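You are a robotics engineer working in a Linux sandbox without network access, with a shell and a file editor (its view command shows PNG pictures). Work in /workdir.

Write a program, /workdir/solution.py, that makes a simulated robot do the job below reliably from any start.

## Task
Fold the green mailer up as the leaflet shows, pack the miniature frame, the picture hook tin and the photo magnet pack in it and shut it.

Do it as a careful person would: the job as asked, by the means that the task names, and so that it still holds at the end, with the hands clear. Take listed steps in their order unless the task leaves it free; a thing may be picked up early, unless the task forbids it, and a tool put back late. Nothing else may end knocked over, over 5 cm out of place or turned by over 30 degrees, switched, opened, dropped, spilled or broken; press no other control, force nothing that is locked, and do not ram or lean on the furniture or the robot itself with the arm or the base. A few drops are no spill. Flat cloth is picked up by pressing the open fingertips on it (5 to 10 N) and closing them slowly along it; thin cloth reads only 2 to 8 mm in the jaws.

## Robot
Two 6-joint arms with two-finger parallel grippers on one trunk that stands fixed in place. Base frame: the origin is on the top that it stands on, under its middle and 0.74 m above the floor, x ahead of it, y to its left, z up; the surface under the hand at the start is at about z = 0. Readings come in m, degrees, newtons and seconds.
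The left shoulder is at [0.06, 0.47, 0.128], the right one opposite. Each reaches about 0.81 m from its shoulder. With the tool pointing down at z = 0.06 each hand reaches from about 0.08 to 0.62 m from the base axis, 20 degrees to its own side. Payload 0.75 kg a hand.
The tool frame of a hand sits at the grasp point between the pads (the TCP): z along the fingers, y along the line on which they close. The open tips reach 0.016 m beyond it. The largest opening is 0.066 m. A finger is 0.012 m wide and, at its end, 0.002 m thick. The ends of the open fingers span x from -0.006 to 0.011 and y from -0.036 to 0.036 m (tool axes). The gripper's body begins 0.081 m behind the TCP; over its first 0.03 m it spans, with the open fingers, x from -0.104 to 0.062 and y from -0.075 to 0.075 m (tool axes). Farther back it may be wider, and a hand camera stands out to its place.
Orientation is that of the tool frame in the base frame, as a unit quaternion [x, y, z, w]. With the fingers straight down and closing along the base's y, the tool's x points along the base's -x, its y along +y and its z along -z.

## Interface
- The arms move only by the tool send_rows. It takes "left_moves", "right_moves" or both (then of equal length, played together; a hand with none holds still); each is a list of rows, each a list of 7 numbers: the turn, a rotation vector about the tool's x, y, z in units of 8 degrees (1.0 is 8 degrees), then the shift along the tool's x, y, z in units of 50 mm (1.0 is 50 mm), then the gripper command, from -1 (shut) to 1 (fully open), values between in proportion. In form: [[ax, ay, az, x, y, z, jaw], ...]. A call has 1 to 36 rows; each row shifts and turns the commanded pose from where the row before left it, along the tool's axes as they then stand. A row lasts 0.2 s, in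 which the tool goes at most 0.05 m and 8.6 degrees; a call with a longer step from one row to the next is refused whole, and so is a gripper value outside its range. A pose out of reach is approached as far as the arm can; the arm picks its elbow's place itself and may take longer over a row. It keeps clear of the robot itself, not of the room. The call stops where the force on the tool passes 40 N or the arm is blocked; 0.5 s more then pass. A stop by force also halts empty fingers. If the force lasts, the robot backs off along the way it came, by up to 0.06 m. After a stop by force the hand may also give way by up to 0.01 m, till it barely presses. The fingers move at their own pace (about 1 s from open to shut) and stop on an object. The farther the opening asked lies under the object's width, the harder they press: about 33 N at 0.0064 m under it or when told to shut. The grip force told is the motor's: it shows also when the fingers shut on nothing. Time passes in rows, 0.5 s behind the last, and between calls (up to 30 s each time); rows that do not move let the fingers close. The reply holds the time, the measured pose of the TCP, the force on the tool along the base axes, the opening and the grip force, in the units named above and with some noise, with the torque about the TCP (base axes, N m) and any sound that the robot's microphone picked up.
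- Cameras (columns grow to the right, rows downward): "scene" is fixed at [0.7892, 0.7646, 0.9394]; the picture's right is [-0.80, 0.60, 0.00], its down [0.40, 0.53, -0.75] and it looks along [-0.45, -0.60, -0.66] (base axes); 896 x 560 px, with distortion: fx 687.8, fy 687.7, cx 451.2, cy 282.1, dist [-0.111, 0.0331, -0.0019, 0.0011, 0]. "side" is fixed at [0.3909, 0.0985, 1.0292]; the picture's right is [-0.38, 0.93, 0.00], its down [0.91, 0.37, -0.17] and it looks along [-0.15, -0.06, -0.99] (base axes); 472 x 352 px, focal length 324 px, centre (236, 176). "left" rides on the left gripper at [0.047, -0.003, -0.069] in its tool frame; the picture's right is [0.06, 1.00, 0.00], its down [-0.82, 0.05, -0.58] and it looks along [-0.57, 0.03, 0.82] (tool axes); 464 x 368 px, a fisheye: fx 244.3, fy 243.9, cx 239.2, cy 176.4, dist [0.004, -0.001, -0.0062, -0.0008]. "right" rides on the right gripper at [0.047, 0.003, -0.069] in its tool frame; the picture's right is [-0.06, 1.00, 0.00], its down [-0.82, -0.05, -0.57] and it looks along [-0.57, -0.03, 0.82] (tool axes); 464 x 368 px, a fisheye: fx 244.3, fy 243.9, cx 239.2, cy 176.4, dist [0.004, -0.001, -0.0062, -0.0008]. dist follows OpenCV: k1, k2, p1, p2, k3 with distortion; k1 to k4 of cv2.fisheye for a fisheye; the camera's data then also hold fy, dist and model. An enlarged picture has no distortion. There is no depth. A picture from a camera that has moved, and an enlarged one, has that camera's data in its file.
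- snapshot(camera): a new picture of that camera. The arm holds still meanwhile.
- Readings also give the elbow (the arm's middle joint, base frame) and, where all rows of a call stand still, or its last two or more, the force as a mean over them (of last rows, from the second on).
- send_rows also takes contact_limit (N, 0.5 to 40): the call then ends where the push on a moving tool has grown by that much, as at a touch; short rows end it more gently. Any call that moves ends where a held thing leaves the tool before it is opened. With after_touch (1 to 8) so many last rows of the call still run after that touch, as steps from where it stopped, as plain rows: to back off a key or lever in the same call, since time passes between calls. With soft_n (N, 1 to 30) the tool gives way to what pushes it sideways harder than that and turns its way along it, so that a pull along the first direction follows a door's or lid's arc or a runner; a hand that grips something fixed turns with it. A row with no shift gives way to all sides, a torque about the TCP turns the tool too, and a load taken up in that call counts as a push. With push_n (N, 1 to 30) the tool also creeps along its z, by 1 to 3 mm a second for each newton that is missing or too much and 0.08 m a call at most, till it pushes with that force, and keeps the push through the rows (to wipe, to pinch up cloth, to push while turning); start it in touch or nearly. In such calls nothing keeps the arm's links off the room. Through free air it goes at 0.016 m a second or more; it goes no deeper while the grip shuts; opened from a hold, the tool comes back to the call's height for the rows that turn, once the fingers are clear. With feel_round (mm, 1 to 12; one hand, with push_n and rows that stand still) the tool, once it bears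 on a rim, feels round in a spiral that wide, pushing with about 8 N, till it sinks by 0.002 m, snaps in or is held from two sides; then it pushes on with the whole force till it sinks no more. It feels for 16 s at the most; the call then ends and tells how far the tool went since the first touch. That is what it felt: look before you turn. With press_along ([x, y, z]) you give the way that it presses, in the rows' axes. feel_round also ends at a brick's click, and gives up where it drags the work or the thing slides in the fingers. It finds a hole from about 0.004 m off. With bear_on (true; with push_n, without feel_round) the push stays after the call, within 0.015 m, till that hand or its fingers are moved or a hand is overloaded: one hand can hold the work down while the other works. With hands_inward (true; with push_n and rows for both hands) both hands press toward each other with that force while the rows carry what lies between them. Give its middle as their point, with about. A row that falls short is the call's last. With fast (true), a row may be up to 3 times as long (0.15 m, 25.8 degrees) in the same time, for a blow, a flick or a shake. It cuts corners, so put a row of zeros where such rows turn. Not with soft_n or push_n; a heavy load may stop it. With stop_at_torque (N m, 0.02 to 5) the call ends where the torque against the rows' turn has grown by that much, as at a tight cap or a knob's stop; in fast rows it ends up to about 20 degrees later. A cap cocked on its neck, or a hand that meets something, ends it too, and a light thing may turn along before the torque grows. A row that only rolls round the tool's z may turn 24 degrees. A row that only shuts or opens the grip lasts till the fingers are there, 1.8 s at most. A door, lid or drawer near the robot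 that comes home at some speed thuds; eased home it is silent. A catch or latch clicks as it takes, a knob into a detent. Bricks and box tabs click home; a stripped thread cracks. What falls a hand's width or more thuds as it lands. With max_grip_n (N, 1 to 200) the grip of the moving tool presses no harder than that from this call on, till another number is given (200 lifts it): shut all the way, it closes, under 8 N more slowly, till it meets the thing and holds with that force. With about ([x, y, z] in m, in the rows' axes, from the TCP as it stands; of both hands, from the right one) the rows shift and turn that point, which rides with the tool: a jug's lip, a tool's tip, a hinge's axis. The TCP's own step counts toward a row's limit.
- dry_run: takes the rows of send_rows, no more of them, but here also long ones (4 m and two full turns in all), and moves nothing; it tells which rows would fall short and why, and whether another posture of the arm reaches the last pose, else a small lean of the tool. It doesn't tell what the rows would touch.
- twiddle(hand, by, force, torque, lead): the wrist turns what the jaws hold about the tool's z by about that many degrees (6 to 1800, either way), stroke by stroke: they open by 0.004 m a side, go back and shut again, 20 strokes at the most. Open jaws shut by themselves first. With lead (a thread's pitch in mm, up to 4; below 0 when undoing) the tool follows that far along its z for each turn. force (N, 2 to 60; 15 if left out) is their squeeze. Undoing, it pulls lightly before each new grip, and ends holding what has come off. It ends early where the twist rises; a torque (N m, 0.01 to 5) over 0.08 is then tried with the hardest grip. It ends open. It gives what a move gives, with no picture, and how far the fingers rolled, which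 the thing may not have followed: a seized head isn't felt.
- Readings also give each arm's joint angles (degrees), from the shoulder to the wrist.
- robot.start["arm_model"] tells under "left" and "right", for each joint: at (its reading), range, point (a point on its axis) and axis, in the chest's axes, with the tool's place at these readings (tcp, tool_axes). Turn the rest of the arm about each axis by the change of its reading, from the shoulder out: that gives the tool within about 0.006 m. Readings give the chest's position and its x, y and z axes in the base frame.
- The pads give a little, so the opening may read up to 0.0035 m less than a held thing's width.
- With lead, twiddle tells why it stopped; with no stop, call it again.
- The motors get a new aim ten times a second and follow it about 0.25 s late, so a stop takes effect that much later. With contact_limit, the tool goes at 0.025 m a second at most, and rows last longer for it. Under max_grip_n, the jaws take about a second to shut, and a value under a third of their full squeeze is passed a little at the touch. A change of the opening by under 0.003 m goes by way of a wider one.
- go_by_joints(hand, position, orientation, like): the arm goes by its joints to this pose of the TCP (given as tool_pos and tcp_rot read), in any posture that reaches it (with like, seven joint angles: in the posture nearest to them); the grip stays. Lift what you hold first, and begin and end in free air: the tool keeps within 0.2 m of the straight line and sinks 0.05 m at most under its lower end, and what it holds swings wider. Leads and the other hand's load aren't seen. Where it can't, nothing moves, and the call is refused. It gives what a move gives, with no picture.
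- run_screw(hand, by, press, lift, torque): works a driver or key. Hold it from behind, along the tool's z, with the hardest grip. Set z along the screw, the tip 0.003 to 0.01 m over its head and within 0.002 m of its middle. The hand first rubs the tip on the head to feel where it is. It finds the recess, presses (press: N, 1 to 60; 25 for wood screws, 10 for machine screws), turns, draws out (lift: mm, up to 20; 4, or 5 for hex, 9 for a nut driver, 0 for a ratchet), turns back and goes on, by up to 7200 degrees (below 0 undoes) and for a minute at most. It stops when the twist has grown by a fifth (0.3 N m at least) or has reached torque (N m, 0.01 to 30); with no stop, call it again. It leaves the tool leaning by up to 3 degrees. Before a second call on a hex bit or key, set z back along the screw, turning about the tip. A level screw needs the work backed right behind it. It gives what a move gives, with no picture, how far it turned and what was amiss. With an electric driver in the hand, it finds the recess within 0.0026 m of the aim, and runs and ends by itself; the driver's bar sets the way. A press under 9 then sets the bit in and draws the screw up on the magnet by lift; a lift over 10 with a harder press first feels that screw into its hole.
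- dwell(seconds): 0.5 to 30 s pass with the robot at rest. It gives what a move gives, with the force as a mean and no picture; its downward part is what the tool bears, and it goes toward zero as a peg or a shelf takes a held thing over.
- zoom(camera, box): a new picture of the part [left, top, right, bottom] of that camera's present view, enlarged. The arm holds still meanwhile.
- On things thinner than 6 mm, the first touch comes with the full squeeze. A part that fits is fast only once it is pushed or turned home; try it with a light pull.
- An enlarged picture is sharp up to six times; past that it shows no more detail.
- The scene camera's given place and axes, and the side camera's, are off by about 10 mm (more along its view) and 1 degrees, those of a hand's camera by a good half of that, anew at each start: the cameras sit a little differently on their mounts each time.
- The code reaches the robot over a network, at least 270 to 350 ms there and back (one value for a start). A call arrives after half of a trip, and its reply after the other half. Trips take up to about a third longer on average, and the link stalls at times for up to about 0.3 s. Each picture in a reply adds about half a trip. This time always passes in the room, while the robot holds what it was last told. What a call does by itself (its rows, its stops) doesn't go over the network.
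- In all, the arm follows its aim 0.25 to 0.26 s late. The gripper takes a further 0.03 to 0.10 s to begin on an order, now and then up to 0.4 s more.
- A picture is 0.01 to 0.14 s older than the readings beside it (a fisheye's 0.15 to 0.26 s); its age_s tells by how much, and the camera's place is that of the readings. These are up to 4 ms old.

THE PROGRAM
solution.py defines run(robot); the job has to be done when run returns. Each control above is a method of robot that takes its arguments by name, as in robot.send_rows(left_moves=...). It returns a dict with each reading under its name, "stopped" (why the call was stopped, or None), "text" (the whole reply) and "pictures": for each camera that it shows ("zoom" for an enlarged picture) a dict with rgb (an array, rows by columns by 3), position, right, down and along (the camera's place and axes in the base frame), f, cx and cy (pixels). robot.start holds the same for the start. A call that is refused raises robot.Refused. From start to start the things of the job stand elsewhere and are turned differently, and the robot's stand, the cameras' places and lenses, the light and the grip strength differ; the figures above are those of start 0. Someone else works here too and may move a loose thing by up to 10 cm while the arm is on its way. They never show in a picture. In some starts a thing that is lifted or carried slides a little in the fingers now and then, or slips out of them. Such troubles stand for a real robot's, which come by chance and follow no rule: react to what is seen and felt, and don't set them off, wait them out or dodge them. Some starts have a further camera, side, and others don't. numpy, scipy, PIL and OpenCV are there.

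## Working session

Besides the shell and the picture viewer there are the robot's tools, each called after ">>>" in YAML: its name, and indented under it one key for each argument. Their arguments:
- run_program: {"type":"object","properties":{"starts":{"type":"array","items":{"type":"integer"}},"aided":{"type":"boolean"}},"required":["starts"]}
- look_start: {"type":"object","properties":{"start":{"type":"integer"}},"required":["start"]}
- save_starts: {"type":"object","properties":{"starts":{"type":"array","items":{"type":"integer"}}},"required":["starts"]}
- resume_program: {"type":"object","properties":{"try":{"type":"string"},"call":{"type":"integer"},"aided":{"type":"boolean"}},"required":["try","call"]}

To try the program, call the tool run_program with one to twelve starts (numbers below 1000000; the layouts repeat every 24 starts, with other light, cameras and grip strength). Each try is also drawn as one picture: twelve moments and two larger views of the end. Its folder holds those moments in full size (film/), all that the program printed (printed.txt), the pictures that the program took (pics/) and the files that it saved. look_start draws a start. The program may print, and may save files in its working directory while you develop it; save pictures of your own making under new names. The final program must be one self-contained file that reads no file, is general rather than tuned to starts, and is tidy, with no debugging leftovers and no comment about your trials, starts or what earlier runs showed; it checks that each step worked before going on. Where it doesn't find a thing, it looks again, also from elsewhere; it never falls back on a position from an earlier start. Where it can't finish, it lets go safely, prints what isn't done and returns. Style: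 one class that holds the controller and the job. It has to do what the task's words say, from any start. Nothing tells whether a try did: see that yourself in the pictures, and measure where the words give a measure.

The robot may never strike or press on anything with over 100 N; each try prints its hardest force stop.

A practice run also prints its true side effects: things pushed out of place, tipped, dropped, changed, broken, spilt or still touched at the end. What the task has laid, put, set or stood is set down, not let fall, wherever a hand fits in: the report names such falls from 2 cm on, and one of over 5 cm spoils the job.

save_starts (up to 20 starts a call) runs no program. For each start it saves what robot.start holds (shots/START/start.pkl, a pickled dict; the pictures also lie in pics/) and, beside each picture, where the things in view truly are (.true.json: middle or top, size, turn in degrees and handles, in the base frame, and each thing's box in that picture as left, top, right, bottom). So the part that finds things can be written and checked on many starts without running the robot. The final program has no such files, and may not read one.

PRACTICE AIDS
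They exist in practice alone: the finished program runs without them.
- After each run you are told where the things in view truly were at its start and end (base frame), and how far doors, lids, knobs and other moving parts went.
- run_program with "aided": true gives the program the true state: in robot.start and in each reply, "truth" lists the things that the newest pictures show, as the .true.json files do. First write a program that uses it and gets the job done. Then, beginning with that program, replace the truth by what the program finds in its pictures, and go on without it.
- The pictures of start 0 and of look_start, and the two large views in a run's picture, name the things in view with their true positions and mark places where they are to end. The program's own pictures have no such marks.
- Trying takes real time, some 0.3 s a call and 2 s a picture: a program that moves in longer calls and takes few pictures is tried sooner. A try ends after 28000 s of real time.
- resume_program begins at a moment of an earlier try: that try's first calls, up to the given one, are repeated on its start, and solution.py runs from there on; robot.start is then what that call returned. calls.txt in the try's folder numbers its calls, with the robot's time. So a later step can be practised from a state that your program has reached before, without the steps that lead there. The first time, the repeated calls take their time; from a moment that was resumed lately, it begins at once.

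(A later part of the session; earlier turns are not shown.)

```bash
cd /workdir; cat dev/src/b_see.py
```

```text
class MailerPacker:
    """The controller of the two arms, the sight, and the job."""

    def __init__(self, robot):
        self.robot = robot
        self.reading = robot.start
        self.state = np.zeros(STATE_SIZE)
        self.locked = []
        self.scene = robot.start['pictures']['scene']
        self.mounts = {}
        self.table_edge = None
        self.holder = None
        self.overfold = 152
        self.brought = set()
        self.goal, self.sent, self.aimed, self.way = {}, {}, {}, {}
        for hand in HANDS:
            tip, axes = self.read(hand)
            picture = robot.start['pictures'][hand]
            place, sight = self.placed(picture)
            self.mounts[hand] = (axes.T @ (place - tip), axes.T @ sight)
            self.goal[hand] = Pose(tip, axes, OPEN)
            self.anchor(hand)

    # Pictures

    @staticmethod
    def placed(picture):
        return 1000 * np.array(picture['position']), np.array([picture[k] for k in ('right', 'down', 'along')]).T

    def view_of(self, name, picture):
        """A picture without distortion, sorted into colours, with what places its camera."""
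        rgb, focal, centre = picture['rgb'], picture['f'], np.array([picture['cx'], picture['cy']])
        if picture.get('model'):
            lens = np.array([[focal, 0, centre[0] - 0.5], [0, picture['fy'], centre[1] - 0.5], [0, 0, 1]])
            fisheye = picture['model'] == 'fisheye'
            size = (660, 480) if fisheye else rgb.shape[1::-1]
            centre = np.array(size) / 2
            plain = np.array([[focal, 0, centre[0] - 0.5], [0, focal, centre[1] - 0.5], [0, 0, 1]])
            make_maps = (cv2.fisheye if fisheye else cv2).initUndistortRectifyMap
            maps = make_maps(lens, np.array(picture['dist']), np.eye(3), plain, size, cv2.CV_32FC1)
            rgb = cv2.remap(rgb, *maps, cv2.INTER_CUBIC)
        view = {'name': name, 'focal': focal, 'centre': centre, 'size': np.array(rgb.shape[1::-1]), **colours(rgb)}
        view['rgb'] = rgb  #DEV
        if name in HANDS:
            view['joints'] = self.read_joints(name)
        self.mask_robot(view)
        return view

    def mask_robot(self, view):
        """The robot mirrors the table's colour here and there, so nothing counts as wood where it stands."""
        camera = self.camera(view, self.state)
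        parts = [block((-50, 50), (-50, 50), (0, 80))]
        for hand in HANDS:
            tip, axes, points, _ = forward(hand, self.joints(hand))
            gap = self.opening(hand) / 2
            finger = np.vstack([block((-9, 9), (gap - 4, gap + 6), (3, 3)),
                                block((-30, 30), (gap, gap + 30), (-65, -65))])
            parts += [part @ axes.T + tip for part in (finger, finger * [1, -1, 1], *HAND_BODY)]
            parts.append(np.vstack([point + block(*[(-28, 28)] * 3) for point in points[2:4]]))
        for part in parts:
            pixels, depths = self.project(view, camera, part)
            if depths.min() > 5:
                for colour in ('wood', 'white'):
                    cv2.fillConvexPoly(view[colour], cv2.convexHull(np.int32(pixels)), 0)

    def hand_view(self, hand):
        return self.view_of(hand, self.call('snapshot', camera=hand)['pictures'][hand])

    def scene_view(self, middle, radius):
        """The scene camera's enlarged view of a ball."""
        place, axes = self.placed(self.scene)
        offset = (middle - place) @ axes
        pixel = self.scene['f'] * offset[:2] / offset[2] + [self.scene['cx'], self.scene['cy']]
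        half = self.scene['f'] * radius / offset[2] * np.array([1.3, 0.85])
        size = np.array(self.scene['rgb'].shape[1::-1])
        box = [*np.clip(pixel - half, 0, size - 40), *np.clip(pixel + half, 40, size)]
        reply = self.call('zoom', camera='scene', box=[int(edge) for edge in box])
        return self.view_of('scene', reply['pictures']['zoom'])

    def camera(self, view, state, slack=np.zeros(6)):
        """Where a view's camera truly is, and its twists for each of its errors and for the view's own slack."""
        errors = state[ERRORS[view['name']]]
        if view['name'] in HANDS:
            tip, carrier, points, lines = forward(view['name'], view['joints'] + errors[:6])
            twists = [turning(points, lines)]
            place, axes = self.mounts[view['name']]
        else:
            tip, carrier, twists = np.zeros(3), np.eye(3), []
            place, axes = self.placed(self.scene)
        place = tip + carrier @ (place + errors[-6:-3]) + slack[:3]
        axes = rotation(slack[3:]) @ carrier @ rotation(errors[-3:]) @ axes
        for ways in (carrier.T, np.eye(3)):
            twists += [shifting(ways), turning(place, ways)]
        return Camera(place, axes, np.vstack(twists))

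    @staticmethod
    def project(view, camera, points):
        """Pixels and depths of points."""
        offsets = (points - camera.place) @ camera.axes
        depths = np.maximum(offsets[..., 2], 1)
        return view['focal'] * offsets[..., :2] / depths[..., None] + view['centre'], depths

    def overhead(self, view, camera, image, middle, half, cell, height=0):
        """An image of a view laid onto a level square: rows run along y, columns along x."""
        steps = np.arange(-half, half + cell / 2, cell)
        x, y = np.meshgrid(middle[0] + steps, middle[1] + steps)
        return sample(image, self.project(view, camera, np.dstack([x, y, np.full_like(x, height)]))[0])

    # The model of the card

    def visible_edges(self, view, camera, state):
        """The edge points where the view should show green card end: their panels, and places in the blank."""
        panels = fold(state)
        axes, origins = panels[0][EDGE_PANELS], panels[1][EDGE_PANELS]
        sight = unit(np.einsum('nji,nj->ni', axes, camera.place - origins) - EDGE_POINTS)
        flat = EDGE_POINTS + 1.5 * np.sign(sight[:, 2:]) * UP
        points, outward = apply(axes, flat) + origins, apply(axes, EDGE_OUTWARD)
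        pixels, depths = self.project(view, camera, points)
        keep = np.flatnonzero((abs(pixels - view['size'] / 2) < view['size'] / 2 - 4).all(1) & (depths > 30)
                              & (abs(sight[:, 2]) > 0.15))
        points, outward, pixels, scale = points[keep], outward[keep], pixels[keep], view['focal'] / depths[keep]
        along = self.project(view, camera, points + np.cross(axes[keep, :, 2], outward))[0] - pixels
        normals = unit(along[:, ::-1] * [1, -1])
        across = ((self.project(view, camera, points + outward)[0] - pixels) * normals).sum(1)[:, None]
        inside, outside = points - 2 * outward, points + outward * np.maximum(3, 3 / (abs(across) + 0.01))
        hidden = card_distance(panels, camera.place, inside) < np.linalg.norm(inside - camera.place, axis=1) - 4
        clear = np.isinf(card_distance(panels, camera.place, outside))
        cut_shows = EDGE_IS_CUT[keep] & (3 * scale * (sight * EDGE_OUTWARD)[keep].sum(1) > 1.5)
        spaced = keep % np.ceil(0.6 / (np.linalg.norm(along, axis=1) + 0.01)) == 0
        edges = {'panels': EDGE_PANELS[keep], 'flat': flat[keep], 'pixels': pixels, 'scale': scale, 'clear': clear,
                 'normals': normals * np.sign(across)}
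        return {key: value[spaced & ~hidden & (clear | cut_shows)] for key, value in edges.items()}

    def match_edges(self, view, camera, state, reach):
        """Pair each visible edge point with the nearest place across it where green gives way to wood or cut card."""
        edges = self.visible_edges(view, camera, state)
        if not len(edges['flat']):
            return None
        limit = np.clip(reach * edges['scale'], 3, 45)[:, None]
        steps = np.arange(-int(limit.max()) - 4, int(limit.max()) + 5)
        lines = edges['pixels'][:, None] + steps[:, None] * edges['normals'][:, None]
        card, wood, tint = (sample(view[name], lines) for name in ('card', 'wood', 'tint'))
        ends = card[:, :-6] * card[:, 1:-5] * np.max([wood[:, 4:-2], wood[:, 5:-1], wood[:, 6:]], axis=0) > 0.4
        nearness = ends * (limit + 1 - abs(steps[3:-3]))
        halfway = steps[1:] - 0.5
        drop = np.maximum(-np.diff(tint), 0) ** 2 * (abs(halfway - steps[3:-3][nearness.argmax(1), None]) < 3.5)
        offsets = (drop * halfway).sum(1) / (drop.sum(1) + 1e-6)
        found = nearness.max(1) > 0
        middle, gap = len(steps) // 2, 4
        wrong = (wood[:, middle - gap] > 0.5) | (edges['clear'] & (card[:, middle:middle + gap + 1].min(1) > 0.5))
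        edges['pixels'] = edges['pixels'] + offsets[:, None] * edges['normals']
        close = found & (abs(offsets) < 1 + edges['scale'])
        return {key: value[found] for key, value in edges.items()} | {'hits': close.sum(), 'misses': wrong.sum()}

    def linearise(self, view, camera, state, match, reach):
        """Weighted misfits of a view's matched edges, and how they change with the mailer and with the camera."""
        axes, origins = fold(state)
        points = apply(axes[match['panels']], match['flat']) + origins[match['panels']]
        pixels, depths = self.project(view, camera, points)
        normals = match['normals']
        misfits = ((pixels - match['pixels']) * normals).sum(1)
        slopes = np.c_[view['focal'] * normals, -((pixels - view['centre']) * normals).sum(1)] / depths[:, None]
        slopes = slopes @ camera.axes.T
        wrenches = np.c_[slopes, np.cross(points, slopes)]
        whole = np.vstack([shifting(np.eye(3)[:2]), turning(origins[:1], UP[None])])
        creases = turning(apply(axes, CREASE_POINTS) + origins, apply(axes, CREASE_AXES))[1:]
        change = np.c_[wrenches @ whole.T, wrenches @ creases.T * CARRIED_BY[match['panels']],
                       -wrenches @ camera.twists.T]
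        noise = np.hypot(0.5, 0.4 * match['scale'])
        weights = 0.5 / noise / np.hypot(1, misfits / np.maximum(1.2 * noise, 0.3 * reach * match['scale']))
        return misfits * weights, change * weights[:, None]

    def fit(self, views, start, prior, spread, reaches=(16, 10, 6, 3, 2), fixed=0):
        """Fit the state, followed by six numbers of slack for each view, to the views' edges.

        The first `fixed` views keep the matches that they have.
        """
        state = start.copy()
        slack_spreads = [[0.8] * 3 + [0.25] * 3 if view['name'] in HANDS else [0.2] * 3 + [0.01] * 3 for view in views]
        stiffness = (np.concatenate([spread, *slack_spreads]) + 1e-4) ** -2
        prior = np.r_[prior[:STATE_SIZE], np.zeros(6 * len(views))]
        for reach in reaches:
            for rematch in (True, False):
                normal, pull = np.diag(stiffness), stiffness * (prior - state)
                for index, view in enumerate(views):
                    slack = STATE_SIZE + 6 * index + np.arange(6)
                    camera = self.camera(view, state, state[slack])
                    if rematch and index >= fixed:
                        view['match'] = self.match_edges(view, camera, state, reach)
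                    if view['match']:
                        misfits, change = self.linearise(view, camera, state, view['match'], reach)
                        columns = np.r_[:CREASES.stop, ERRORS[view['name']], slack]
                        normal[np.ix_(columns, columns)] += change.T @ change
                        pull[columns] -= change.T @ misfits
                state += np.linalg.solve(normal, pull)
        matches = [view['match'] for view in views[fixed:] if view['match']]
        return Fit(state, sum(match['hits'] for match in matches), sum(match['misses'] for match in matches),
                   sum(self.stray(view, state) for view in views[fixed:]))

    def stray(self, view, state):
        """How many spots of a view are green where the model has no card, or wood where it has."""
        camera = self.camera(view, state)
        card, wood = (view[colour][5::10, 5::10].ravel() > 0.7 for colour in ('card', 'wood'))
        pixels = np.dstack(np.meshgrid(*(np.arange(5, size, 10) + 0.5 for size in view['size']))).reshape(-1, 2)
        sights = np.c_[(pixels - view['centre']) / view['focal'], np.ones(len(pixels))] @ camera.axes.T
        covered = np.isfinite(card_distance(fold(state), camera.place, camera.place + sights))
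        return (card & ~covered).sum() + (wood & covered).sum()

    def search(self, view, state, distance, turns):
        """The x, y and yaw, within a distance and some turns of the state's, where the card best covers the green."""
        camera, cell, half = self.camera(view, state), 4, 340
        evidence = self.overhead(view, camera, view['card'] - view['wood'], state, half + distance, cell)
        steps = np.arange(-distance, distance + 1, cell)
        far = np.hypot(*np.meshgrid(steps, steps))
        best = (-np.inf, None)
        for turn in turns:
            trial = state.copy()
            trial[2] += turn
            shadow = np.zeros((2 * half // cell + 1,) * 2, np.float32)
            for outline, axes, origin in zip(OUTLINES, *fold(trial)):
                sights = np.c_[outline, np.full(len(outline), 1.5)] @ axes.T + origin - camera.place
                points = camera.place[:2] + sights[:, :2] * camera.place[2] / -sights[:, 2:] - state[:2]
                cv2.fillPoly(shadow, [np.int32((points + half) / cell * 16)], 1, shift=4)
            scores = cv2.matchTemplate(evidence, shadow, cv2.TM_CCORR) - 0.3 * far - 0.3 * abs(turn)
            _, score, _, (column, row) = cv2.minMaxLoc(scores)
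            if score > best[0]:
                best = (score, trial[:3] + [steps[column], steps[row], 0])
        return best[1]

    @staticmethod
    def merit(fit):
        return fit.hits - fit.misses - fit.stray

    @staticmethod
    def sound(fit):
        return fit.hits >= 30 and fit.misses < 0.25 * fit.hits

    def track(self, views, guesses):
        """The best fit of the mailer to some views, tried from each of the guessed angles of its creases."""
        spread = np.zeros(STATE_SIZE)
        spread[:3] = 15, 15, 5
        spread[CREASES] = 3 * (abs(self.state[CREASES]) > 0.01)
        spread[self.locked] = 0
        start = np.r_[self.state, np.zeros(6 * len(views))]

        def improve(best, changes, margin=2):
            state = (start if best is None else best.state).copy()
            state[list(changes)] = list(changes.values())
            free = spread.copy()
            free[[index for index in changes if index >= CREASES.start]] = 12
            fit = self.fit(views, state, state, free)
            return fit if best is None or self.merit(fit) > self.merit(best) + margin else best

        def column(rank):
            return {CREASE[name]: angles[min(rank, len(angles) - 1)] for name, angles in guesses.items()}

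        spread[list(column(0))] = 12
        best = improve(None, column(0))
        if views[0]['name'] == 'scene' and best.misses > 0.1 * best.hits:
            best = improve(best, dict(enumerate(self.search(views[0], best.state, 140, np.arange(-30, 31, 5)))))
        for rank in range(1, max(map(len, guesses.values()), default=0)):
            best = improve(best, column(rank))
        for name, angles in guesses.items():
            for angle in angles if len(guesses) > 1 else ():
                if abs(angle - best.state[CREASE[name]]) > 10:
                    best = improve(best, {CREASE[name]: angle})
        for index in CREASE.values():
            for change in (-15, 15, -40, 40):
                if best.misses > 0.2 * best.hits and index not in self.locked:
                    best = improve(best, {index: best.state[index] + change}, 12)
        return best

    def look(self, guesses=None):
        """Find the mailer's place and creases anew; `guesses` lists likely angles of the creases that have moved."""
        spread_out = self.angle('back') < 45
        views = [self.scene_view(self.to_base((-70, 0, 0) if spread_out else (0, 0, 60)), 330)]
        for hand in HANDS:
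            view = {'name': hand, 'joints': self.read_joints(hand), 'focal': 240, 'centre': np.array([320, 220]),
                    'size': np.array([640, 440])}
            in_sight = self.visible_edges(view, self.camera(view, self.state), self.state)['flat']
            if len(in_sight) > 25 and not (self.holder and self.holder[0] == hand):
                views.append(self.hand_view(hand))
        best = self.track(views, guesses or {})
        if best.hits < 30 or best.misses > 0.5 * best.hits:
            raise RuntimeError('the mailer was lost from sight')
        self.state[:CREASES.stop] = best.state[:CREASES.stop]

    def angle(self, crease):
        return self.state[CREASE[crease]]

    def expect(self, angles, for_good=False):
        creases = [CREASE[name] for name in angles]
        self.state[creases] = list(angles.values())
        self.locked += creases * for_good

    def clearance(self, pose):
        """How near the open hand comes to the mailer in a pose."""
        axes, origins = fold(self.state)
        points = (apply(axes[EDGE_PANELS], EDGE_POINTS) + origins[EDGE_PANELS] - pose.tip) @ pose.axes
        return min(np.linalg.norm(points - np.clip(points, part.min(0), part.max(0)), axis=1).min()
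                   for part in (*HAND_BODY, OPEN_FINGERS))

    # Calibration, the table and the things

    def calibrate(self, views, state, fixed, reaches=(30, 20, 12, 7, 4, 2)):
        """Fit the flat blank's place and the errors of the arms and cameras to all views of it."""
        spread = np.r_[50, 50, 10, np.zeros(len(CREASE)), ERROR_SPREAD]
        prior = np.r_[state[:3], np.zeros(STATE_SIZE - 3)]
        return self.fit(views, state, prior, spread, reaches, fixed)

    def add_view(self, views, state, view):
        """Take one more view of the flat blank into the calibration, if it fits; returns the new state."""
        start = np.r_[state, np.zeros(6)]
        best = self.calibrate(views + [view], start, len(views))
        if best.misses > 0.05 * best.hits or not self.sound(best):
            match = view['match']
            seen = self.search(view, start, 120, np.arange(-12, 13, 3))
            place, turn = self.camera(view, start).place, start[2] - seen[2]
            start[-6:] = *(rz(turn) @ (place - [*seen[:2], 0]) + [*start[:2], 0] - place), 0, 0, turn
            other = self.calibrate(views + [view], start, len(views))
            best, view['match'] = (other, view['match']) if self.merit(other) > self.merit(best) else (best, match)
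        if not self.sound(best):
            return state
        views.append(view)
        return best.state

    def find_table_edge(self, views):
        """The x of the table's front edge: the step from light to dark that lies in the same place in all views."""
        steps, total = np.arange(-400, 401, 2), 0
        for view in views:
            camera = self.camera(view, self.state)
            light, wood = (self.overhead(view, camera, view[name], (400, 0), 400, 2) for name in ('light', 'wood'))
            usable = (wood[:, :-4] > 0.9) & (light[:, 4:] > 3.5)
            drop = np.clip(light[:, :-4] - light[:, 4:], -0.25, 0.25) * usable
            total = total + drop.sum(0)
        places = 400 + steps[2:-2]
        return float(places[np.argmax(total * (abs(places - 400) < 130))])

    def find_thing(self, view, name, middle, distance, cell, top=THING_TOP):
        """The place and yaw of a thing near a point, or None: its rim has to stand out on all four sides."""
        length, width, colour = THINGS[name]
        camera, half = self.camera(view, self.state), 60
        foreign = sum(view[other] for other in ('red', 'blue') if other != colour)
        own, foreign = (self.overhead(view, camera, image, middle, half + distance, cell, top)
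                        for image in (view[colour], foreign))
        corners = np.array([(1, 1), (1, -1), (-1, -1), (-1, 1)])
        if length == width:
            corners = np.c_[cos(np.arange(0, 360, 15)), sin(np.arange(0, 360, 15))]
        foot = (camera.place[:2] - middle[:2]) * THING_HEIGHT / camera.place[2]
        bearings = bearing(np.meshgrid(*[np.arange(-half, half + 1, cell)] * 2))
        on_table = middle[0] + np.arange(-distance, distance + 1, cell) < self.table_edge + 10

        def shape(yaw, grown, with_sides=True):
            face = corners * [length / 2 + grown, width / 2 + grown] @ rz(yaw)[:2, :2].T
            hull = cv2.convexHull(np.int32((np.vstack([face, face + foot * with_sides]) + half) / cell * 16))
            return cv2.fillConvexPoly(np.zeros(bearings.shape, np.float32), hull, 1, shift=4)

        def mean(image, part):
            return cv2.matchTemplate(image, part / part.sum(), cv2.TM_CCORR)

        best = (0.42, None)
        for yaw in np.arange(0, 180, 2 * cell) if length > width else [0]:
            body = shape(yaw, -cell / 2)
            rim, around = body - shape(yaw, -6, False), shape(yaw, 8) - body
            sides = [abs(wrap(bearings - yaw - way)) < 45 for way in (0, 90, 180, 270)]
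            contrasts = [mean(own, rim * side) - mean(own, around * side) for side in sides]
            scores = np.minimum(2.5 * np.min(contrasts, axis=0), np.mean(contrasts, axis=0)) - 2 * mean(foreign, body)
            _, score, _, spot = cv2.minMaxLoc(scores * on_table)
            if score > best[0]:
                best = (score, np.r_[middle[:2] + np.array(spot) * cell - distance, yaw])
        self.score = best[0]  #DEV
        return best[1]
```

```bash
cd /workdir; for s in 0 3 5 9; do echo "--- $s"; sed -n '/^== 4/,/^== 5/p' runs/074_start$s/log.txt | cut -c1-210 | head -48; done
```

```text
--- 0
== 4 folding in the left ears
 m235 hold_for:1255 R[17,-60,140] e[-3,0,0] F[8,7,1] w0.0 
 m236 hold_for:1256 R[17,-49,43] e[2,-3,3] F[1,0,4] w0.0 
 m237 press_down:887 R[-8,-45,23] e[1,1,-2] F[6,7,-2] w0.0 B=91
 m238 press_down:888 R[-9,-46,14] e[0,0,0] F[2,1,4] w0.0 
 m239 press_down:889 R[-10,-48,5] e[-1,-2,0] F[0,-2,22] w0.0 
L242 fold_ears:1281 sl 259/14/99 err [ 2.5 -0.6  0.4] slack [0.7]  
 m243 fold_ear:1211 L[80,184,42] e[-1,4,2] F[-4,5,2] w65.9 
 m244 fold_ear:1213 L[80,148,32] e[0,-2,0] F[-6,6,2] w65.9 
 m245 fold_ear:1214 L[28,129,30] e[7,4,0] F[8,-7,-7] w40.2 F=94 fe+=14
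 m246 fold_ear:1215 L[52,161,34] e[0,3,0] F[6,-5,-5] w65.9 F=86 fe+=2
 m247 fold_ear:1216 L[117,157,34] e[1,0,0] F[-7,4,2] w65.9 box[274,-128,0]
 m248 fold_ear:1217 L[81,123,29] e[13,9,-1] F[12,-4,-5] w65.5 F=100 fe+=19
 m249 fold_ear:1223 L[90,79,43] e[29,16,-1] F[-1,12,3] w65.5 F=106 o+=-4 t+=3 o-=2 box[274,-128,0] tilt1
 m250 fold_ear:1225 L[66,68,43] e[9,5,-1] F[10,-7,-4] w0.0 F=98 o+=-0 box[274,-128,0]
 m251 fold_ear:1228 L[45,179,59] e[-1,-1,-1] F[6,-5,-5] w65.9 F=86 fe+=6 B=87 box[257,-122,11]
L253 check_fold:1239 sl 310/22/111 err [ 3.1  0.6 -0.5] slack [0.6] F:86(86) fe+:7(6) 
TROUBLE RuntimeError('the box was pushed out of place') ['<lambda>:1731', 'fold_ears:1283', 'fold_in:1693', '<lambda>:1283', 'fold_ear:1210']
 m255 clear_hands:1703 L[93,157,59] e[-1,0,0] F[5,-6,-5] w65.9 
 m256 clear_hands:1703 R[-11,-44,7] e[-2,6,2] F[0,2,10] w13.3 t+=1 box[258,-122,11]
 m257 clear_hands:1709 L[108,220,105] e[1,-1,0] F[6,-6,-3] w65.9 
 m258 clear_hands:1709 L[106,222,189] e[-1,2,-1] F[0,-1,-4] w65.9 
 m260 park:904 L[108,560,224] e[-1,-1,4] F[5,-2,2] w65.9 box[258,-123,11]
 m261 clear_hands:1709 R[-1,-67,81] e[1,1,-2] F[0,1,-6] w14.0 box[258,-124,11]
 m262 clear_hands:1709 R[-33,-226,192] e[-1,2,2] F[1,1,-5] w14.0 
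 m263 park:904 R[-54,-325,221] e[1,-1,1] F[0,1,-4] w65.9 
L265 attempt:1718 sr 465/15/154 err [ 2.7  1.  -0.4] slack [1.3]  
L267 slide:950 sr 464/12/158 err [ 2.7  1.  -0.4] slack [1.3]  
 m268 slide:960 L[-11,143,111] e[4,8,-9] F[-3,8,-1] w0.0 | R[-13,-136,118] e[2,-1,-2] F[1,0,5] w0.0 
L271 slide:961 slr 591/42/182 err [ 2.8  1.4 -0.4] slack [1.1, 1.4]  
 m272 slide:962 L[-12,134,17] e[3,-1,1] F[2,-2,3] w0.0 | R[-14,-136,16] e[1,-1,0] F[3,0,3] w0.0 
 m273 slide:963 L[-14,137,5] e[1,2,-1] F[0,2,11] w0.0 | R[-18,-138,5] e[-3,-3,-1] F[0,-1,16] w0.0 o-=-0
L276 slide:965 slr 419/59/225 err [ 2.6  0.6 -0.3] slack [1.3, 1.5]  
 m277 slide:975 L[23,132,5] e[-12,-6,1] F[-9,7,12] w0.0 | R[-25,-134,5] e[2,-9,0] F[9,-1,2] w0.0 box[266,-124,5]
L280 slide:965 slr 383/37/169 err [ 1.9  0.7 -0.4] slack [1.8, 1.7] be+:-17(-23) box[267,-124,5]
 m281 slide:975 L[24,137,5] e[-11,-7,1] F[-9,7,13] w0.0 | R[-23,-128,6] e[3,-9,1] F[6,-5,11] w0.0 box[274,-120,0]
L284 slide:965 slr 383/40/159 err [ 1.7 -0.3 -0.1] slack [1.1, 1.7] be+:-17(-23) box[275,-119,0]
 m285 slide:977 L[3,131,127] e[-2,-4,1] F[0,-1,-6] w0.0 | R[-20,-135,125] e[1,-2,0] F[0,0,-4] w0.0 box[275,-119,-1]
L288 slide:979 slr 602/36/144 err [2.3 0.8 0.3] slack [0.4, 1.9]  
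 m289 hold_for:1255 R[18,-59,139] e[-2,1,-1] F[-6,-5,-3] w0.0 B=85
 m290 hold_for:1256 R[15,-48,42] e[0,-2,2] F[1,0,4] w0.0 
 m291 press_down:887 R[-8,-45,24] e[1,1,-1] F[6,8,-3] w0.0 
 m292 press_down:888 R[-9,-44,14] e[0,2,0] F[1,1,3] w0.0 
 m293 press_down:889 R[-9,-48,5] e[0,-2,0] F[0,0,20] w0.0 
L296 fold_ears:1281 sl 257/10/113 err [ 2.4 -0.4  0.4] slack [0.8]  
 m297 fold_ear:1211 L[81,184,44] e[0,4,4] F[-5,5,2] w65.9 
 m298 fold_ear:1213 L[78,149,33] e[-2,-1,1] F[-5,6,2] w65.9 
 m299 fold_ear:1214 L[28,126,27] e[8,1,-3] F[8,-7,-5] w40.2 F=91 fe+=16
--- 3
== 4 folding in the left ears
 m250 hold_for:1255 R[20,-59,140] e[0,1,0] F[6,6,0] w0.0 
 m251 hold_for:1256 R[15,-48,41] e[0,-2,1] F[1,2,4] w0.0 
 m252 press_down:887 R[-7,-46,24] e[2,0,-1] F[6,6,-1] w0.0 
 m253 press_down:888 R[-9,-47,13] e[0,-1,-1] F[2,1,3] w0.0 
 m254 press_down:889 R[-9,-49,6] e[0,-3,1] F[-1,-3,23] w0.0 
L257 fold_ears:1281 sl 403/23/128 err [7.1 3.8 0.7] slack [1.6]  
 m258 fold_ear:1211 L[79,183,43] e[0,3,3] F[-5,4,3] w65.5 
 m259 fold_ear:1213 L[79,148,31] e[0,-2,-1] F[-5,5,3] w65.5 
 m260 fold_ear:1214 L[26,130,30] e[5,5,0] F[7,-6,-4] w39.8 F=94 fe+=16
 m261 fold_ear:1215 L[52,162,35] e[1,4,1] F[6,-6,-5] w65.8 F=86 fe+=2
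 m262 fold_ear:1216 L[115,158,34] e[0,1,0] F[-7,4,3] w65.8 
 m263 fold_ear:1217 L[82,121,28] e[15,7,-2] F[11,-2,-5] w65.3 F=100 fe+=19
 m264 fold_ear:1223 L[91,78,43] e[31,15,-1] F[0,13,3] w65.0 o-=2 t+=2 F=104 o+=-4 fe+=21 box[272,-119,-2] tilt1
 m265 fold_ear:1225 L[68,66,43] e[11,3,-1] F[9,-7,-5] w0.0 F=98 o+=-0 box[272,-119,-2]
 m266 fold_ear:1228 L[45,177,57] e[-1,-3,-3] F[6,-5,-5] w65.8 F=86 fe+=6 B=88 box[255,-112,9]
L268 check_fold:1239 sl 382/12/122 err [7.5 3.8 0.3] slack [0.7] F:87(86) fe+:6(6) 
TROUBLE RuntimeError('the box was pushed out of place') ['<lambda>:1731', 'fold_ears:1283', 'fold_in:1693', '<lambda>:1283', 'fold_ear:1210']
 m270 clear_hands:1703 L[91,157,57] e[-1,1,0] F[4,-5,-4] w65.8 box[256,-112,9]
 m271 clear_hands:1703 R[-11,-45,8] e[-2,5,2] F[-1,1,11] w13.2 t+=1 B=87 box[256,-114,9]
 m272 clear_hands:1709 L[106,219,104] e[1,-1,1] F[6,-6,-3] w65.8 
 m273 clear_hands:1709 L[104,221,189] e[-1,1,-1] F[0,0,-5] w65.8 
 m275 park:904 L[92,551,225] e[0,0,5] F[5,-2,2] w65.8 
 m276 clear_hands:1709 R[-3,-67,83] e[-1,1,0] F[-1,0,-5] w14.0 box[256,-115,9]
 m277 clear_hands:1709 R[-27,-226,189] e[2,2,-1] F[-1,-1,-5] w14.0 
 m278 park:904 R[-52,-336,222] e[0,2,2] F[-1,1,-5] w66.0 
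L280 attempt:1718 sr 441/10/115 err [7.  4.2 0.3] slack [1.1]  
L282 slide:950 sr 440/9/106 err [7.1 4.1 0.3] slack [1.0]  
 m283 slide:960 L[-11,139,111] e[4,4,-9] F[-2,7,0] w0.0 | R[-16,-140,116] e[-1,-5,-4] F[2,0,3] w0.0 
L286 slide:961 slr 462/40/131 err [7.1 4.3 0.3] slack [0.9, 0.4]  
 m287 slide:962 L[-13,134,17] e[2,-1,1] F[0,-1,3] w0.0 | R[-14,-137,18] e[1,-2,2] F[3,0,1] w0.0 
 m288 slide:963 L[-15,138,5] e[0,3,-1] F[1,5,14] w0.0 | R[-17,-139,6] e[-2,-4,0] F[-4,-6,25] w0.0 o-=-0
L291 slide:965 slr 362/36/147 err [7.1 3.7 0.3] slack [0.5, 0.7]  
 m292 slide:975 L[13,125,6] e[-13,-2,1] F[-8,4,10] w0.0 | R[-25,-143,6] e[4,-5,0] F[9,2,8] w0.0 box[262,-121,4]
L295 slide:965 slr 352/42/133 err [7.2 3.6 0.4] slack [0.3, 1.1] fe+:-1(6) 
 m296 slide:975 L[18,129,6] e[-12,-3,0] F[-9,6,11] w0.0 | R[-22,-139,6] e[4,-7,0] F[9,-3,10] w0.0 box[268,-123,0]
L299 slide:965 slr 364/28/118 err [7.  3.8 0.4] slack [0.4, 0.8] fe+:-1(6) 
 m300 slide:977 L[2,135,127] e[-1,2,1] F[0,0,-5] w0.0 | R[-20,-138,125] e[-1,0,0] F[-1,1,-5] w0.0 box[268,-123,-1]
L303 slide:979 slr 513/32/154 err [7.6 4.5 1. ] slack [0.6, 1.7] fe+:-1(6) 
 m304 hold_for:1255 R[17,-56,137] e[-3,4,-3] F[-5,-4,-2] w0.0 
 m305 hold_for:1256 R[18,-49,42] e[3,-3,2] F[1,1,3] w0.0 
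 m306 press_down:887 R[-9,-46,24] e[0,0,-1] F[6,6,-2] w0.0 
 m307 press_down:888 R[-9,-46,14] e[0,0,0] F[1,1,4] w0.0 
 m308 press_down:889 R[-9,-48,6] e[0,-2,1] F[-1,-1,22] w0.0 
L311 fold_ears:1281 sl 429/29/106 err [7.7 4.1 1. ] slack [0.8] fe+:-0(6) 
 m312 fold_ear:1211 L[80,183,43] e[0,3,3] F[-5,5,1] w65.5 
 m313 fold_ear:1213 L[76,151,32] e[-3,1,0] F[-5,5,2] w65.5 
 m314 fold_ear:1214 L[28,127,29] e[8,2,-1] F[8,-6,-5] w39.8 F=91 fe+=16
--- 5
== 4 folding in the left ears
 m206 hold_for:1255 R[19,-58,140] e[-1,2,0] F[7,6,1] w0.0 
 m207 hold_for:1256 R[17,-50,38] e[2,-4,-2] F[0,1,3] w0.0 
 m208 press_down:887 R[-9,-45,26] e[0,1,1] F[6,7,-2] w0.0 B=90
 m209 press_down:888 R[-10,-46,13] e[-1,0,-1] F[1,-1,2] w0.0 
 m210 press_down:889 R[-10,-49,5] e[-1,-3,0] F[-2,-2,19] w0.0 
L213 fold_ears:1281 sl 477/11/91 err [5.5 1.3 0.1] slack [1.5]  
 m214 fold_ear:1211 L[80,181,44] e[0,1,4] F[-5,5,2] w66.0 
 m215 fold_ear:1213 L[77,150,31] e[-3,0,-1] F[-5,4,4] w66.0 
 m216 fold_ear:1214 L[28,129,29] e[8,4,-1] F[7,-6,-5] w40.1 fe+=14 F=91
 m217 fold_ear:1215 L[57,159,32] e[5,1,-2] F[5,-5,-5] w66.0 fe+=2 F=86
 m218 fold_ear:1216 L[116,159,35] e[0,2,1] F[-6,4,2] w66.0 
 m219 fold_ear:1217 L[77,120,29] e[10,6,-1] F[9,-3,-6] w65.6 fe+=27 F=95
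 m220 fold_ear:1223 L[59,62,45] e[-1,-1,1] F[-3,5,2] w66.0 fe+=130 F=78
 m221 fold_ear:1225 L[54,63,44] e[-3,0,0] F[6,-9,-7] w6.6 fe+=172 F=91
 m222 fold_ear:1228 L[45,178,60] e[-2,-2,0] F[5,-6,-6] w66.0 B=89 fe+=101 F=86 box[270,-120,2]
L224 check_fold:1239 sl 423/8/87 err [4.9 1.2 0.4] slack [1.0] F:87(86) fe+:91(101) box[271,-120,2]
 m225 fold_ear:1211 L[-76,182,39] e[3,2,-1] F[-2,5,4] w66.0 
 m226 fold_ear:1213 L[-81,150,30] e[-2,0,-2] F[-2,5,4] w66.0 
 m227 fold_ear:1214 L[-23,124,31] e[-4,-1,1] F[-4,5,3] w39.9 be+=26
 m228 fold_ear:1215 L[-52,158,35] e[-1,0,1] F[4,-6,-5] w66.0 be+=5
 m229 fold_ear:1216 L[-114,157,34] e[1,0,0] F[3,-7,-6] w66.0 
 m230 fold_ear:1217 L[-68,115,30] e[-1,1,0] F[-3,8,2] w65.8 be+=50
 m231 fold_ear:1223 L[-62,64,44] e[-3,1,0] F[-1,8,2] w66.0 B=82 be+=132
 m232 fold_ear:1225 L[-55,63,45] e[-1,0,1] F[-4,7,4] w5.4 B=89 be+=172
 m233 fold_ear:1228 L[-47,180,60] e[0,0,0] F[1,-7,-4] w66.0 be+=91 box[272,-120,2]
L235 check_fold:1239 sl 437/14/99 err [ 4.8  1.6 -0.1] slack [1.4] B:87(90) 
 m236 fold_ears:1284 L[-2,230,171] e[-2,0,1] F[0,-1,-6] w66.0 lid=-2
MARK 5 237 t 431 cpu 17 real 00:19
== 5 rolling the left side
--- 9
== 4 folding in the left ears
 m225 hold_for:1255 R[18,-58,140] e[-2,2,0] F[7,7,2] w0.0 
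 m226 hold_for:1256 R[17,-48,40] e[2,-2,0] F[3,0,4] w0.0 
 m227 press_down:887 R[-10,-46,25] e[-1,0,0] F[8,6,-3] w0.0 B=90 box[276,-125,1]
 m228 press_down:888 R[-10,-45,13] e[-1,1,-1] F[0,2,4] w0.0 
 m229 press_down:889 R[-11,-48,6] e[-2,-2,1] F[-1,1,23] w0.0 
L232 fold_ears:1281 sl 417/16/130 err [ 2.4  0.6 -0.3] slack [1.4]  box[276,-124,1]
 m233 fold_ear:1211 L[79,184,44] e[0,4,4] F[-5,5,2] w65.9 
 m234 fold_ear:1213 L[77,149,32] e[-2,-1,0] F[-6,5,2] w65.9 
 m235 fold_ear:1214 L[27,128,28] e[7,3,-2] F[9,-6,-6] w40.2 fe+=15 F=93
 m236 fold_ear:1215 L[53,160,32] e[2,2,-2] F[6,-6,-6] w65.9 fe+=2 F=86
 m237 fold_ear:1216 L[116,157,35] e[1,0,1] F[-7,4,2] w65.9 
 m238 fold_ear:1217 L[78,122,29] e[11,8,-1] F[11,-3,-4] w65.5 fe+=27 F=95
 m239 fold_ear:1223 L[98,90,39] e[39,27,-5] F[-3,23,5] w65.1 fe+=43 F=94 box[280,-128,-2]
 m240 fold_ear:1225 L[77,78,38] e[20,15,-6] F[9,-2,-7] w0.0 box[285,-130,-5]
 m241 fold_ear:1228 L[46,181,59] e[-1,1,-1] F[7,-6,-5] w65.9 fe+=21 F=86 B=87 box[260,-120,11]
L243 check_fold:1239 sl 379/40/153 err [ 2.7  1.6 -0.5] slack [1.1] F:87(86) fe+:21(21) 
TROUBLE RuntimeError('the box was pushed out of place') ['<lambda>:1731', 'fold_ears:1283', 'fold_in:1693', '<lambda>:1283', 'fold_ear:1210']
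 m245 clear_hands:1703 L[90,163,60] e[-1,1,0] F[3,-6,-4] w65.9 
 m246 clear_hands:1703 R[-12,-43,8] e[-3,6,2] F[1,5,12] w12.9 
 m247 clear_hands:1709 L[101,227,106] e[-1,-1,0] F[5,-6,-4] w65.9 
 m248 clear_hands:1709 L[102,228,189] e[0,0,-1] F[0,-1,-6] w65.9 
 m250 park:904 L[106,558,223] e[1,0,3] F[5,-1,3] w65.9 
 m251 clear_hands:1709 R[-3,-66,82] e[-1,1,-1] F[0,0,-4] w14.0 box[260,-122,11]
 m252 clear_hands:1709 R[-30,-227,191] e[2,1,1] F[1,0,-5] w14.0 
 m253 park:904 R[-58,-325,221] e[0,2,1] F[0,0,-6] w65.5 
L255 attempt:1718 sr 508/17/130 err [ 2.7  2.1 -0.5] slack [1.4]  
L257 slide:950 sr 507/19/131 err [ 2.8  2.1 -0.5] slack [1.4]  
 m258 slide:960 L[-14,140,116] e[1,5,-4] F[-2,7,0] w0.0 | R[-12,-139,119] e[3,-4,-1] F[2,-1,4] w0.0 
L261 slide:961 slr 590/36/295 err [ 2.9  1.9 -0.5] slack [1.5, 1.7]  
 m262 slide:962 L[-12,132,17] e[3,-3,1] F[1,-3,3] w0.0 | R[-14,-136,17] e[1,-1,1] F[2,0,3] w0.0 
 m263 slide:963 L[-14,137,6] e[1,2,0] F[1,3,14] w0.0 | R[-17,-139,5] e[-2,-4,-1] F[-1,-4,22] w0.0 
L266 slide:965 slr 421/62/231 err [ 2.7  1.7 -0.5] slack [1.3, 1.2]  
 m267 slide:975 L[19,133,6] e[-13,-2,1] F[-9,7,12] w0.0 | R[-25,-138,6] e[5,-9,1] F[10,-5,11] w0.0 box[267,-123,5]
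L270 slide:965 slr 406/47/238 err [ 2.8  1.3 -0.4] slack [1.0, 1.5] be+:-2(-22) 
 m271 slide:975 L[22,138,6] e[-10,-3,1] F[-6,3,8] w0.0 | R[-24,-130,6] e[5,-8,1] F[6,-3,10] w0.0 box[274,-120,0]
L274 slide:965 slr 419/52/227 err [ 2.4  1.5 -0.1] slack [0.4, 1.9] be+:0(-22) 
 m275 slide:977 L[3,136,126] e[0,0,-1] F[0,-1,-6] w0.0 | R[-19,-136,125] e[1,-1,-1] F[-1,0,-4] w0.0 box[274,-120,-1]
L278 slide:979 slr 595/51/247 err [3.  1.5 0.4] slack [1.0, 2.6] be+:-0(-22) 
 m279 hold_for:1255 R[16,-58,139] e[-4,2,-1] F[-6,-5,-3] w0.0 
 m280 hold_for:1256 R[17,-48,41] e[2,-2,1] F[2,1,4] w0.0 
 m281 press_down:887 R[-10,-45,24] e[-1,1,-1] F[6,6,-2] w0.0 
 m282 press_down:888 R[-9,-46,14] e[0,0,0] F[2,1,4] w0.0 
 m283 press_down:889 R[-10,-49,6] e[-1,-3,1] F[-1,-2,22] w0.0 
L286 fold_ears:1281 sl 428/19/147 err [3.2 1.4 0.4] slack [1.3]  
 m287 fold_ear:1211 L[79,184,43] e[-1,4,3] F[-4,4,2] w65.5 
 m288 fold_ear:1216 L[115,158,33] e[0,1,-1] F[-6,4,3] w65.5 
 m289 fold_ear:1217 L[71,116,29] e[4,2,-1] F[9,-4,-6] w65.1 fe+=48 F=89
```

```bash
cd /workdir; sed -n '/^== 8/,$p' runs/074_start13/log.txt | cut -c1-200 | head -50; echo; sed -n '/^== 9/,/^== 10/p' runs/074_start17/log.txt | cut -c1-200 | grep -v '^ m' | head -40;  echo; sed -n '/^== 10/,/^== 11/p' runs/074_start7/log.txt | cut -c1-200 | head -30
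```

```text
== 8 packing the miniature frame
 m342 let_go:1368 R[17,-95,7] e[3,-5,1] F[-3,-8,11] w25.5 box[280,15,1]
 m343 let_go:1369 R[12,-90,85] e[-2,0,-3] F[-1,1,-5] w26.4 box[280,14,1]
 m344 let_go:1371 R[49,-221,151] e[1,-1,1] F[7,6,0] w26.4 
L347 free_box:1395 slr 132/22/115 err [ 3.4  1.6 -0.2] slack [0.3, 0.5]  
 m348 park:904 R[-26,-459,220] e[-1,6,0] F[4,0,3] w66.1 
T349 scene miniature frame [208. 400.  36.] 0.52 ('err', array([ 1., 11.]), np.float64(0.0))
 m350 go_round:1426 L[-68,381,111] e[2,-4,1] F[4,-2,1] w66.1 
T351 left miniature frame [207. 392.  36.] 0.59 ('err', array([0., 3.]), np.float64(0.0))
 m352 pack:1460 L[-71,378,111] e[0,0,1] F[-2,2,0] w66.1 
 m353 pack:1461 L[-74,380,41] e[-3,3,1] F[1,0,3] w66.1 
  TEXT left hand out of reach, approached as far as the arm can: row 1 (row 1: the arm would meet the robot's body; short by 0.005 m and 0.0 degree
 m354 pack:1462 L[-71,379,30] e[0,0,0] F[1,0,4] w66.1 
TROUBLE RuntimeError('the fingers did not get round the miniature frame') ['<lambda>:1735', 'pack:1463']
 m356 clear_hands:1703 L[-71,379,29] e[0,0,0] F[1,1,3] w66.1 
 m357 clear_hands:1703 R[-28,-460,218] e[0,0,0] F[1,1,0] w66.1 
 m358 clear_hands:1709 L[-58,387,103] e[-1,-2,-5] F[0,-1,-4] w66.1 
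 m359 clear_hands:1709 L[-59,388,191] e[-1,0,1] F[1,1,-5] w66.1 
 m360 park:904 L[-12,432,220] e[1,-3,0] F[-4,0,-3] w66.1 
 m361 clear_hands:1709 R[-28,-460,219] e[0,0,0] F[1,1,-1] w66.1 
 m362 clear_hands:1709 R[-29,-460,219] e[-1,-1,0] F[2,0,-2] w66.1 
L365 attempt:1718 slr 164/6/100 err [0.9 3.2 0.8] slack [0.4, 0.3]  
L368 free_box:1395 slr 166/5/102 err [0.7 3.2 0.6] slack [0.4, 0.4]  
T369 scene miniature frame [208. 400.  36.] 0.52 ('err', array([ 1., 11.]), np.float64(0.0))
 m370 go_round:1426 L[-63,386,110] e[-1,1,0] F[0,-1,4] w66.1 
T371 left miniature frame [207. 392.  36.] 0.6 ('err', array([0., 3.]), np.float64(0.0))
 m372 pack:1460 L[-63,377,110] e[0,0,0] F[-4,2,-1] w66.1 
 m373 pack:1461 L[-64,378,40] e[-1,2,0] F[1,1,3] w66.1 
  TEXT left hand out of reach, approached as far as the arm can: row 2 (row 2: the arm would meet the robot's body; short by 0.015 m and 0.0 degree
 m374 pack:1462 L[-62,378,27] e[0,0,0] F[0,1,4] w66.1 
TROUBLE RuntimeError('the fingers did not get round the miniature frame') ['<lambda>:1735', 'pack:1463']
 m376 clear_hands:1703 L[-63,378,27] e[0,0,0] F[1,1,4] w66.1 
 m377 clear_hands:1703 R[-32,-462,219] e[0,0,0] F[1,1,-1] w66.1 
 m378 clear_hands:1709 L[-50,385,103] e[-1,-1,-2] F[0,-1,-3] w66.1 
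 m379 clear_hands:1709 L[-49,386,189] e[0,-1,-1] F[0,1,-4] w66.1 
 m380 park:904 L[-3,431,220] e[1,-2,0] F[-4,1,-2] w66.1 
 m381 clear_hands:1709 R[-32,-462,220] e[0,0,0] F[1,0,-1] w66.1 
 m382 clear_hands:1709 R[-32,-462,220] e[0,0,0] F[1,0,0] w66.1 
L385 attempt:1718 slr 158/6/98 err [0.8 3.1 0.5] slack [0.5, 0.3]  
L388 free_box:1395 slr 159/6/103 err [0.8 3.1 0.6] slack [0.4, 0.3]  
T389 scene miniature frame [208. 400.  36.] 0.52 ('err', array([ 1., 11.]), np.float64(0.0))
 m390 go_round:1426 L[-62,385,111] e[0,0,1] F[1,1,4] w66.1 
T391 left miniature frame [207. 392.  36.] 0.59 ('err', array([0., 3.]), np.float64(0.0))
 m392 pack:1460 L[-65,376,109] e[-1,-1,-1] F[-4,2,-2] w66.1 
 m393 pack:1461 L[-63,378,41] e[0,1,1] F[0,0,4] w66.1 
  TEXT left hand out of reach, approached as far as the arm can: row 1 (row 1: the arm would meet the robot's body; short by 0.004 m and 0.0 degree
 m394 pack:1462 L[-63,378,28] e[0,0,0] F[2,1,3] w66.1 
TROUBLE RuntimeError('the fingers did not get round the miniature frame') ['<lambda>:1735', 'pack:1463']
 m396 clear_hands:1703 L[-63,378,28] e[0,0,0] F[0,0,5] w66.1 
 m397 clear_hands:1703 R[-32,-462,220] e[0,0,0] F[1,0,-1] w66.1 

== 9 packing the picture hook tin
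L409 free_box:1395 slr 335/20/102 err [-2.7 -3.5  0.4] slack [0.5, 0.4]  
T410 scene picture hook tin None 0.42 False
T413 left picture hook tin None 0.42 False
T415 left picture hook tin None 0.42 False
T417 left picture hook tin None 0.42 False
TROUBLE RuntimeError('the picture hook tin was not found') ['<lambda>:1735', 'pack:1454', 'locate:1443']
L428 attempt:1718 slr 352/19/96 err [-2.6 -3.5  0.4] slack [0.6, 0.4]  
L431 free_box:1395 slr 345/20/101 err [-2.6 -3.5  0.4] slack [0.7, 0.3]  
T432 scene picture hook tin None 0.42 False
T434 left picture hook tin None 0.42 False
T436 left picture hook tin None 0.42 False
T438 left picture hook tin None 0.42 False
TROUBLE RuntimeError('the picture hook tin was not found') ['<lambda>:1735', 'pack:1454', 'locate:1443']
L449 attempt:1718 slr 351/18/94 err [-2.6 -3.5  0.4] slack [0.7, 0.4]  
L452 free_box:1395 slr 350/20/100 err [-2.6 -3.5  0.4] slack [0.7, 0.3]  
T453 scene picture hook tin None 0.42 False
T455 left picture hook tin None 0.42 False
T457 left picture hook tin [106. 276.   0.] 0.53 ('err', array([-1., -2.]), np.float64(76.0))
T459 left picture hook tin [105. 275.   0.] 0.74 ('err', array([-2., -3.]), np.float64(76.0))
L469 stow:1488 slr 328/19/110 err [-2.8 -3.3  0.4] slack [0.4, 0.3]  
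T476 left picture hook tin [271.  11.   0.] 0.77 ('err', array([-1.8, -3.3]), np.float64(-2.0))
MARK 10 477 t 759 cpu 38 real 00:34
== 10 packing the photo magnet pack

== 10 packing the photo magnet pack
L467 free_box:1395 slr 243/13/93 err [-4.9  5.2  0.2] slack [0.5, 0.3]  
T468 scene photo magnet pack [226. 414.   8.] 0.74 ('err', array([-3.,  7.]), np.float64(2.0))
 m469 go_round:1425 L[31,235,127] e[1,0,-3] F[6,-5,0] w65.9 
 m470 go_round:1426 L[-44,399,111] e[3,-2,1] F[6,-2,-1] w65.9 
T471 left photo magnet pack [221. 410.   6.] 0.78 ('err', array([-8.,  3.]), np.float64(0.0))
 m472 pack:1460 L[-52,399,111] e[0,1,1] F[6,-1,-1] w65.9 
 m473 pack:1461 L[-54,398,43] e[-1,0,3] F[1,1,4] w65.9 
  STOP pack:1462 stopped in row 2 (left hand): the force on the tool passed its limit at 47 N (the readings are from after the 
 m474 pack:1462 L[-50,398,21] e[0,0,0] F[0,2,5] w65.6 
TROUBLE RuntimeError('the fingers did not get round the photo magnet pack') ['<lambda>:1735', 'pack:1463']
 m476 clear_hands:1703 L[-50,399,21] e[0,0,1] F[0,0,-2] w65.9 
 m477 clear_hands:1703 R[-29,-455,220] e[0,0,0] F[1,1,0] w65.9 
 m478 clear_hands:1709 L[-35,401,100] e[-1,1,1] F[2,-1,-5] w65.9 
 m479 clear_hands:1709 L[-33,399,191] e[2,-1,1] F[1,-1,-4] w65.9 
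 m480 park:904 L[-7,434,221] e[0,-3,1] F[1,-1,-1] w65.9 
 m481 clear_hands:1709 R[-29,-455,220] e[0,0,0] F[0,-1,0] w65.9 
 m482 clear_hands:1709 R[-29,-455,220] e[0,0,0] F[3,0,3] w65.9 
L485 attempt:1718 slr 381/13/108 err [-4.7  5.1  0.3] slack [0.2, 0.3]  
L488 free_box:1395 slr 382/13/104 err [-4.7  5.1  0.3] slack [0.2, 0.3]  
T489 scene photo magnet pack [216. 384.   8.] 0.76 ('err', array([-4.,  6.]), np.float64(-1.0))
 m490 go_round:1426 L[-58,374,109] e[-1,2,-1] F[0,0,3] w65.9 
T491 left photo magnet pack [212. 383.  10.] 0.77 ('err', array([-8.,  5.]), np.float64(1.0))
 m492 pack:1460 L[-61,371,109] e[0,0,-1] F[6,-2,1] w65.9 
 m493 pack:1461 L[-60,372,42] e[2,1,2] F[0,-1,3] w65.9 
 m494 pack:1462 L[-62,373,9] e[-1,2,-1] F[0,0,4] w65.9 
 m495 pack:1464 L[-62,373,8] e[-1,1,-2] F[4,-1,4] w49.0 
 m496 pack:1466 L[-63,373,102] e[-2,1,-3] F[1,0,-6] w49.0 
 m497 go_round:1425 L[25,235,104] e[0,0,-1] F[-6,4,-2] w49.0 
 m498 go_round:1426 L[21,148,102] e[-4,-2,-3] F[-6,5,-2] w49.0 
```

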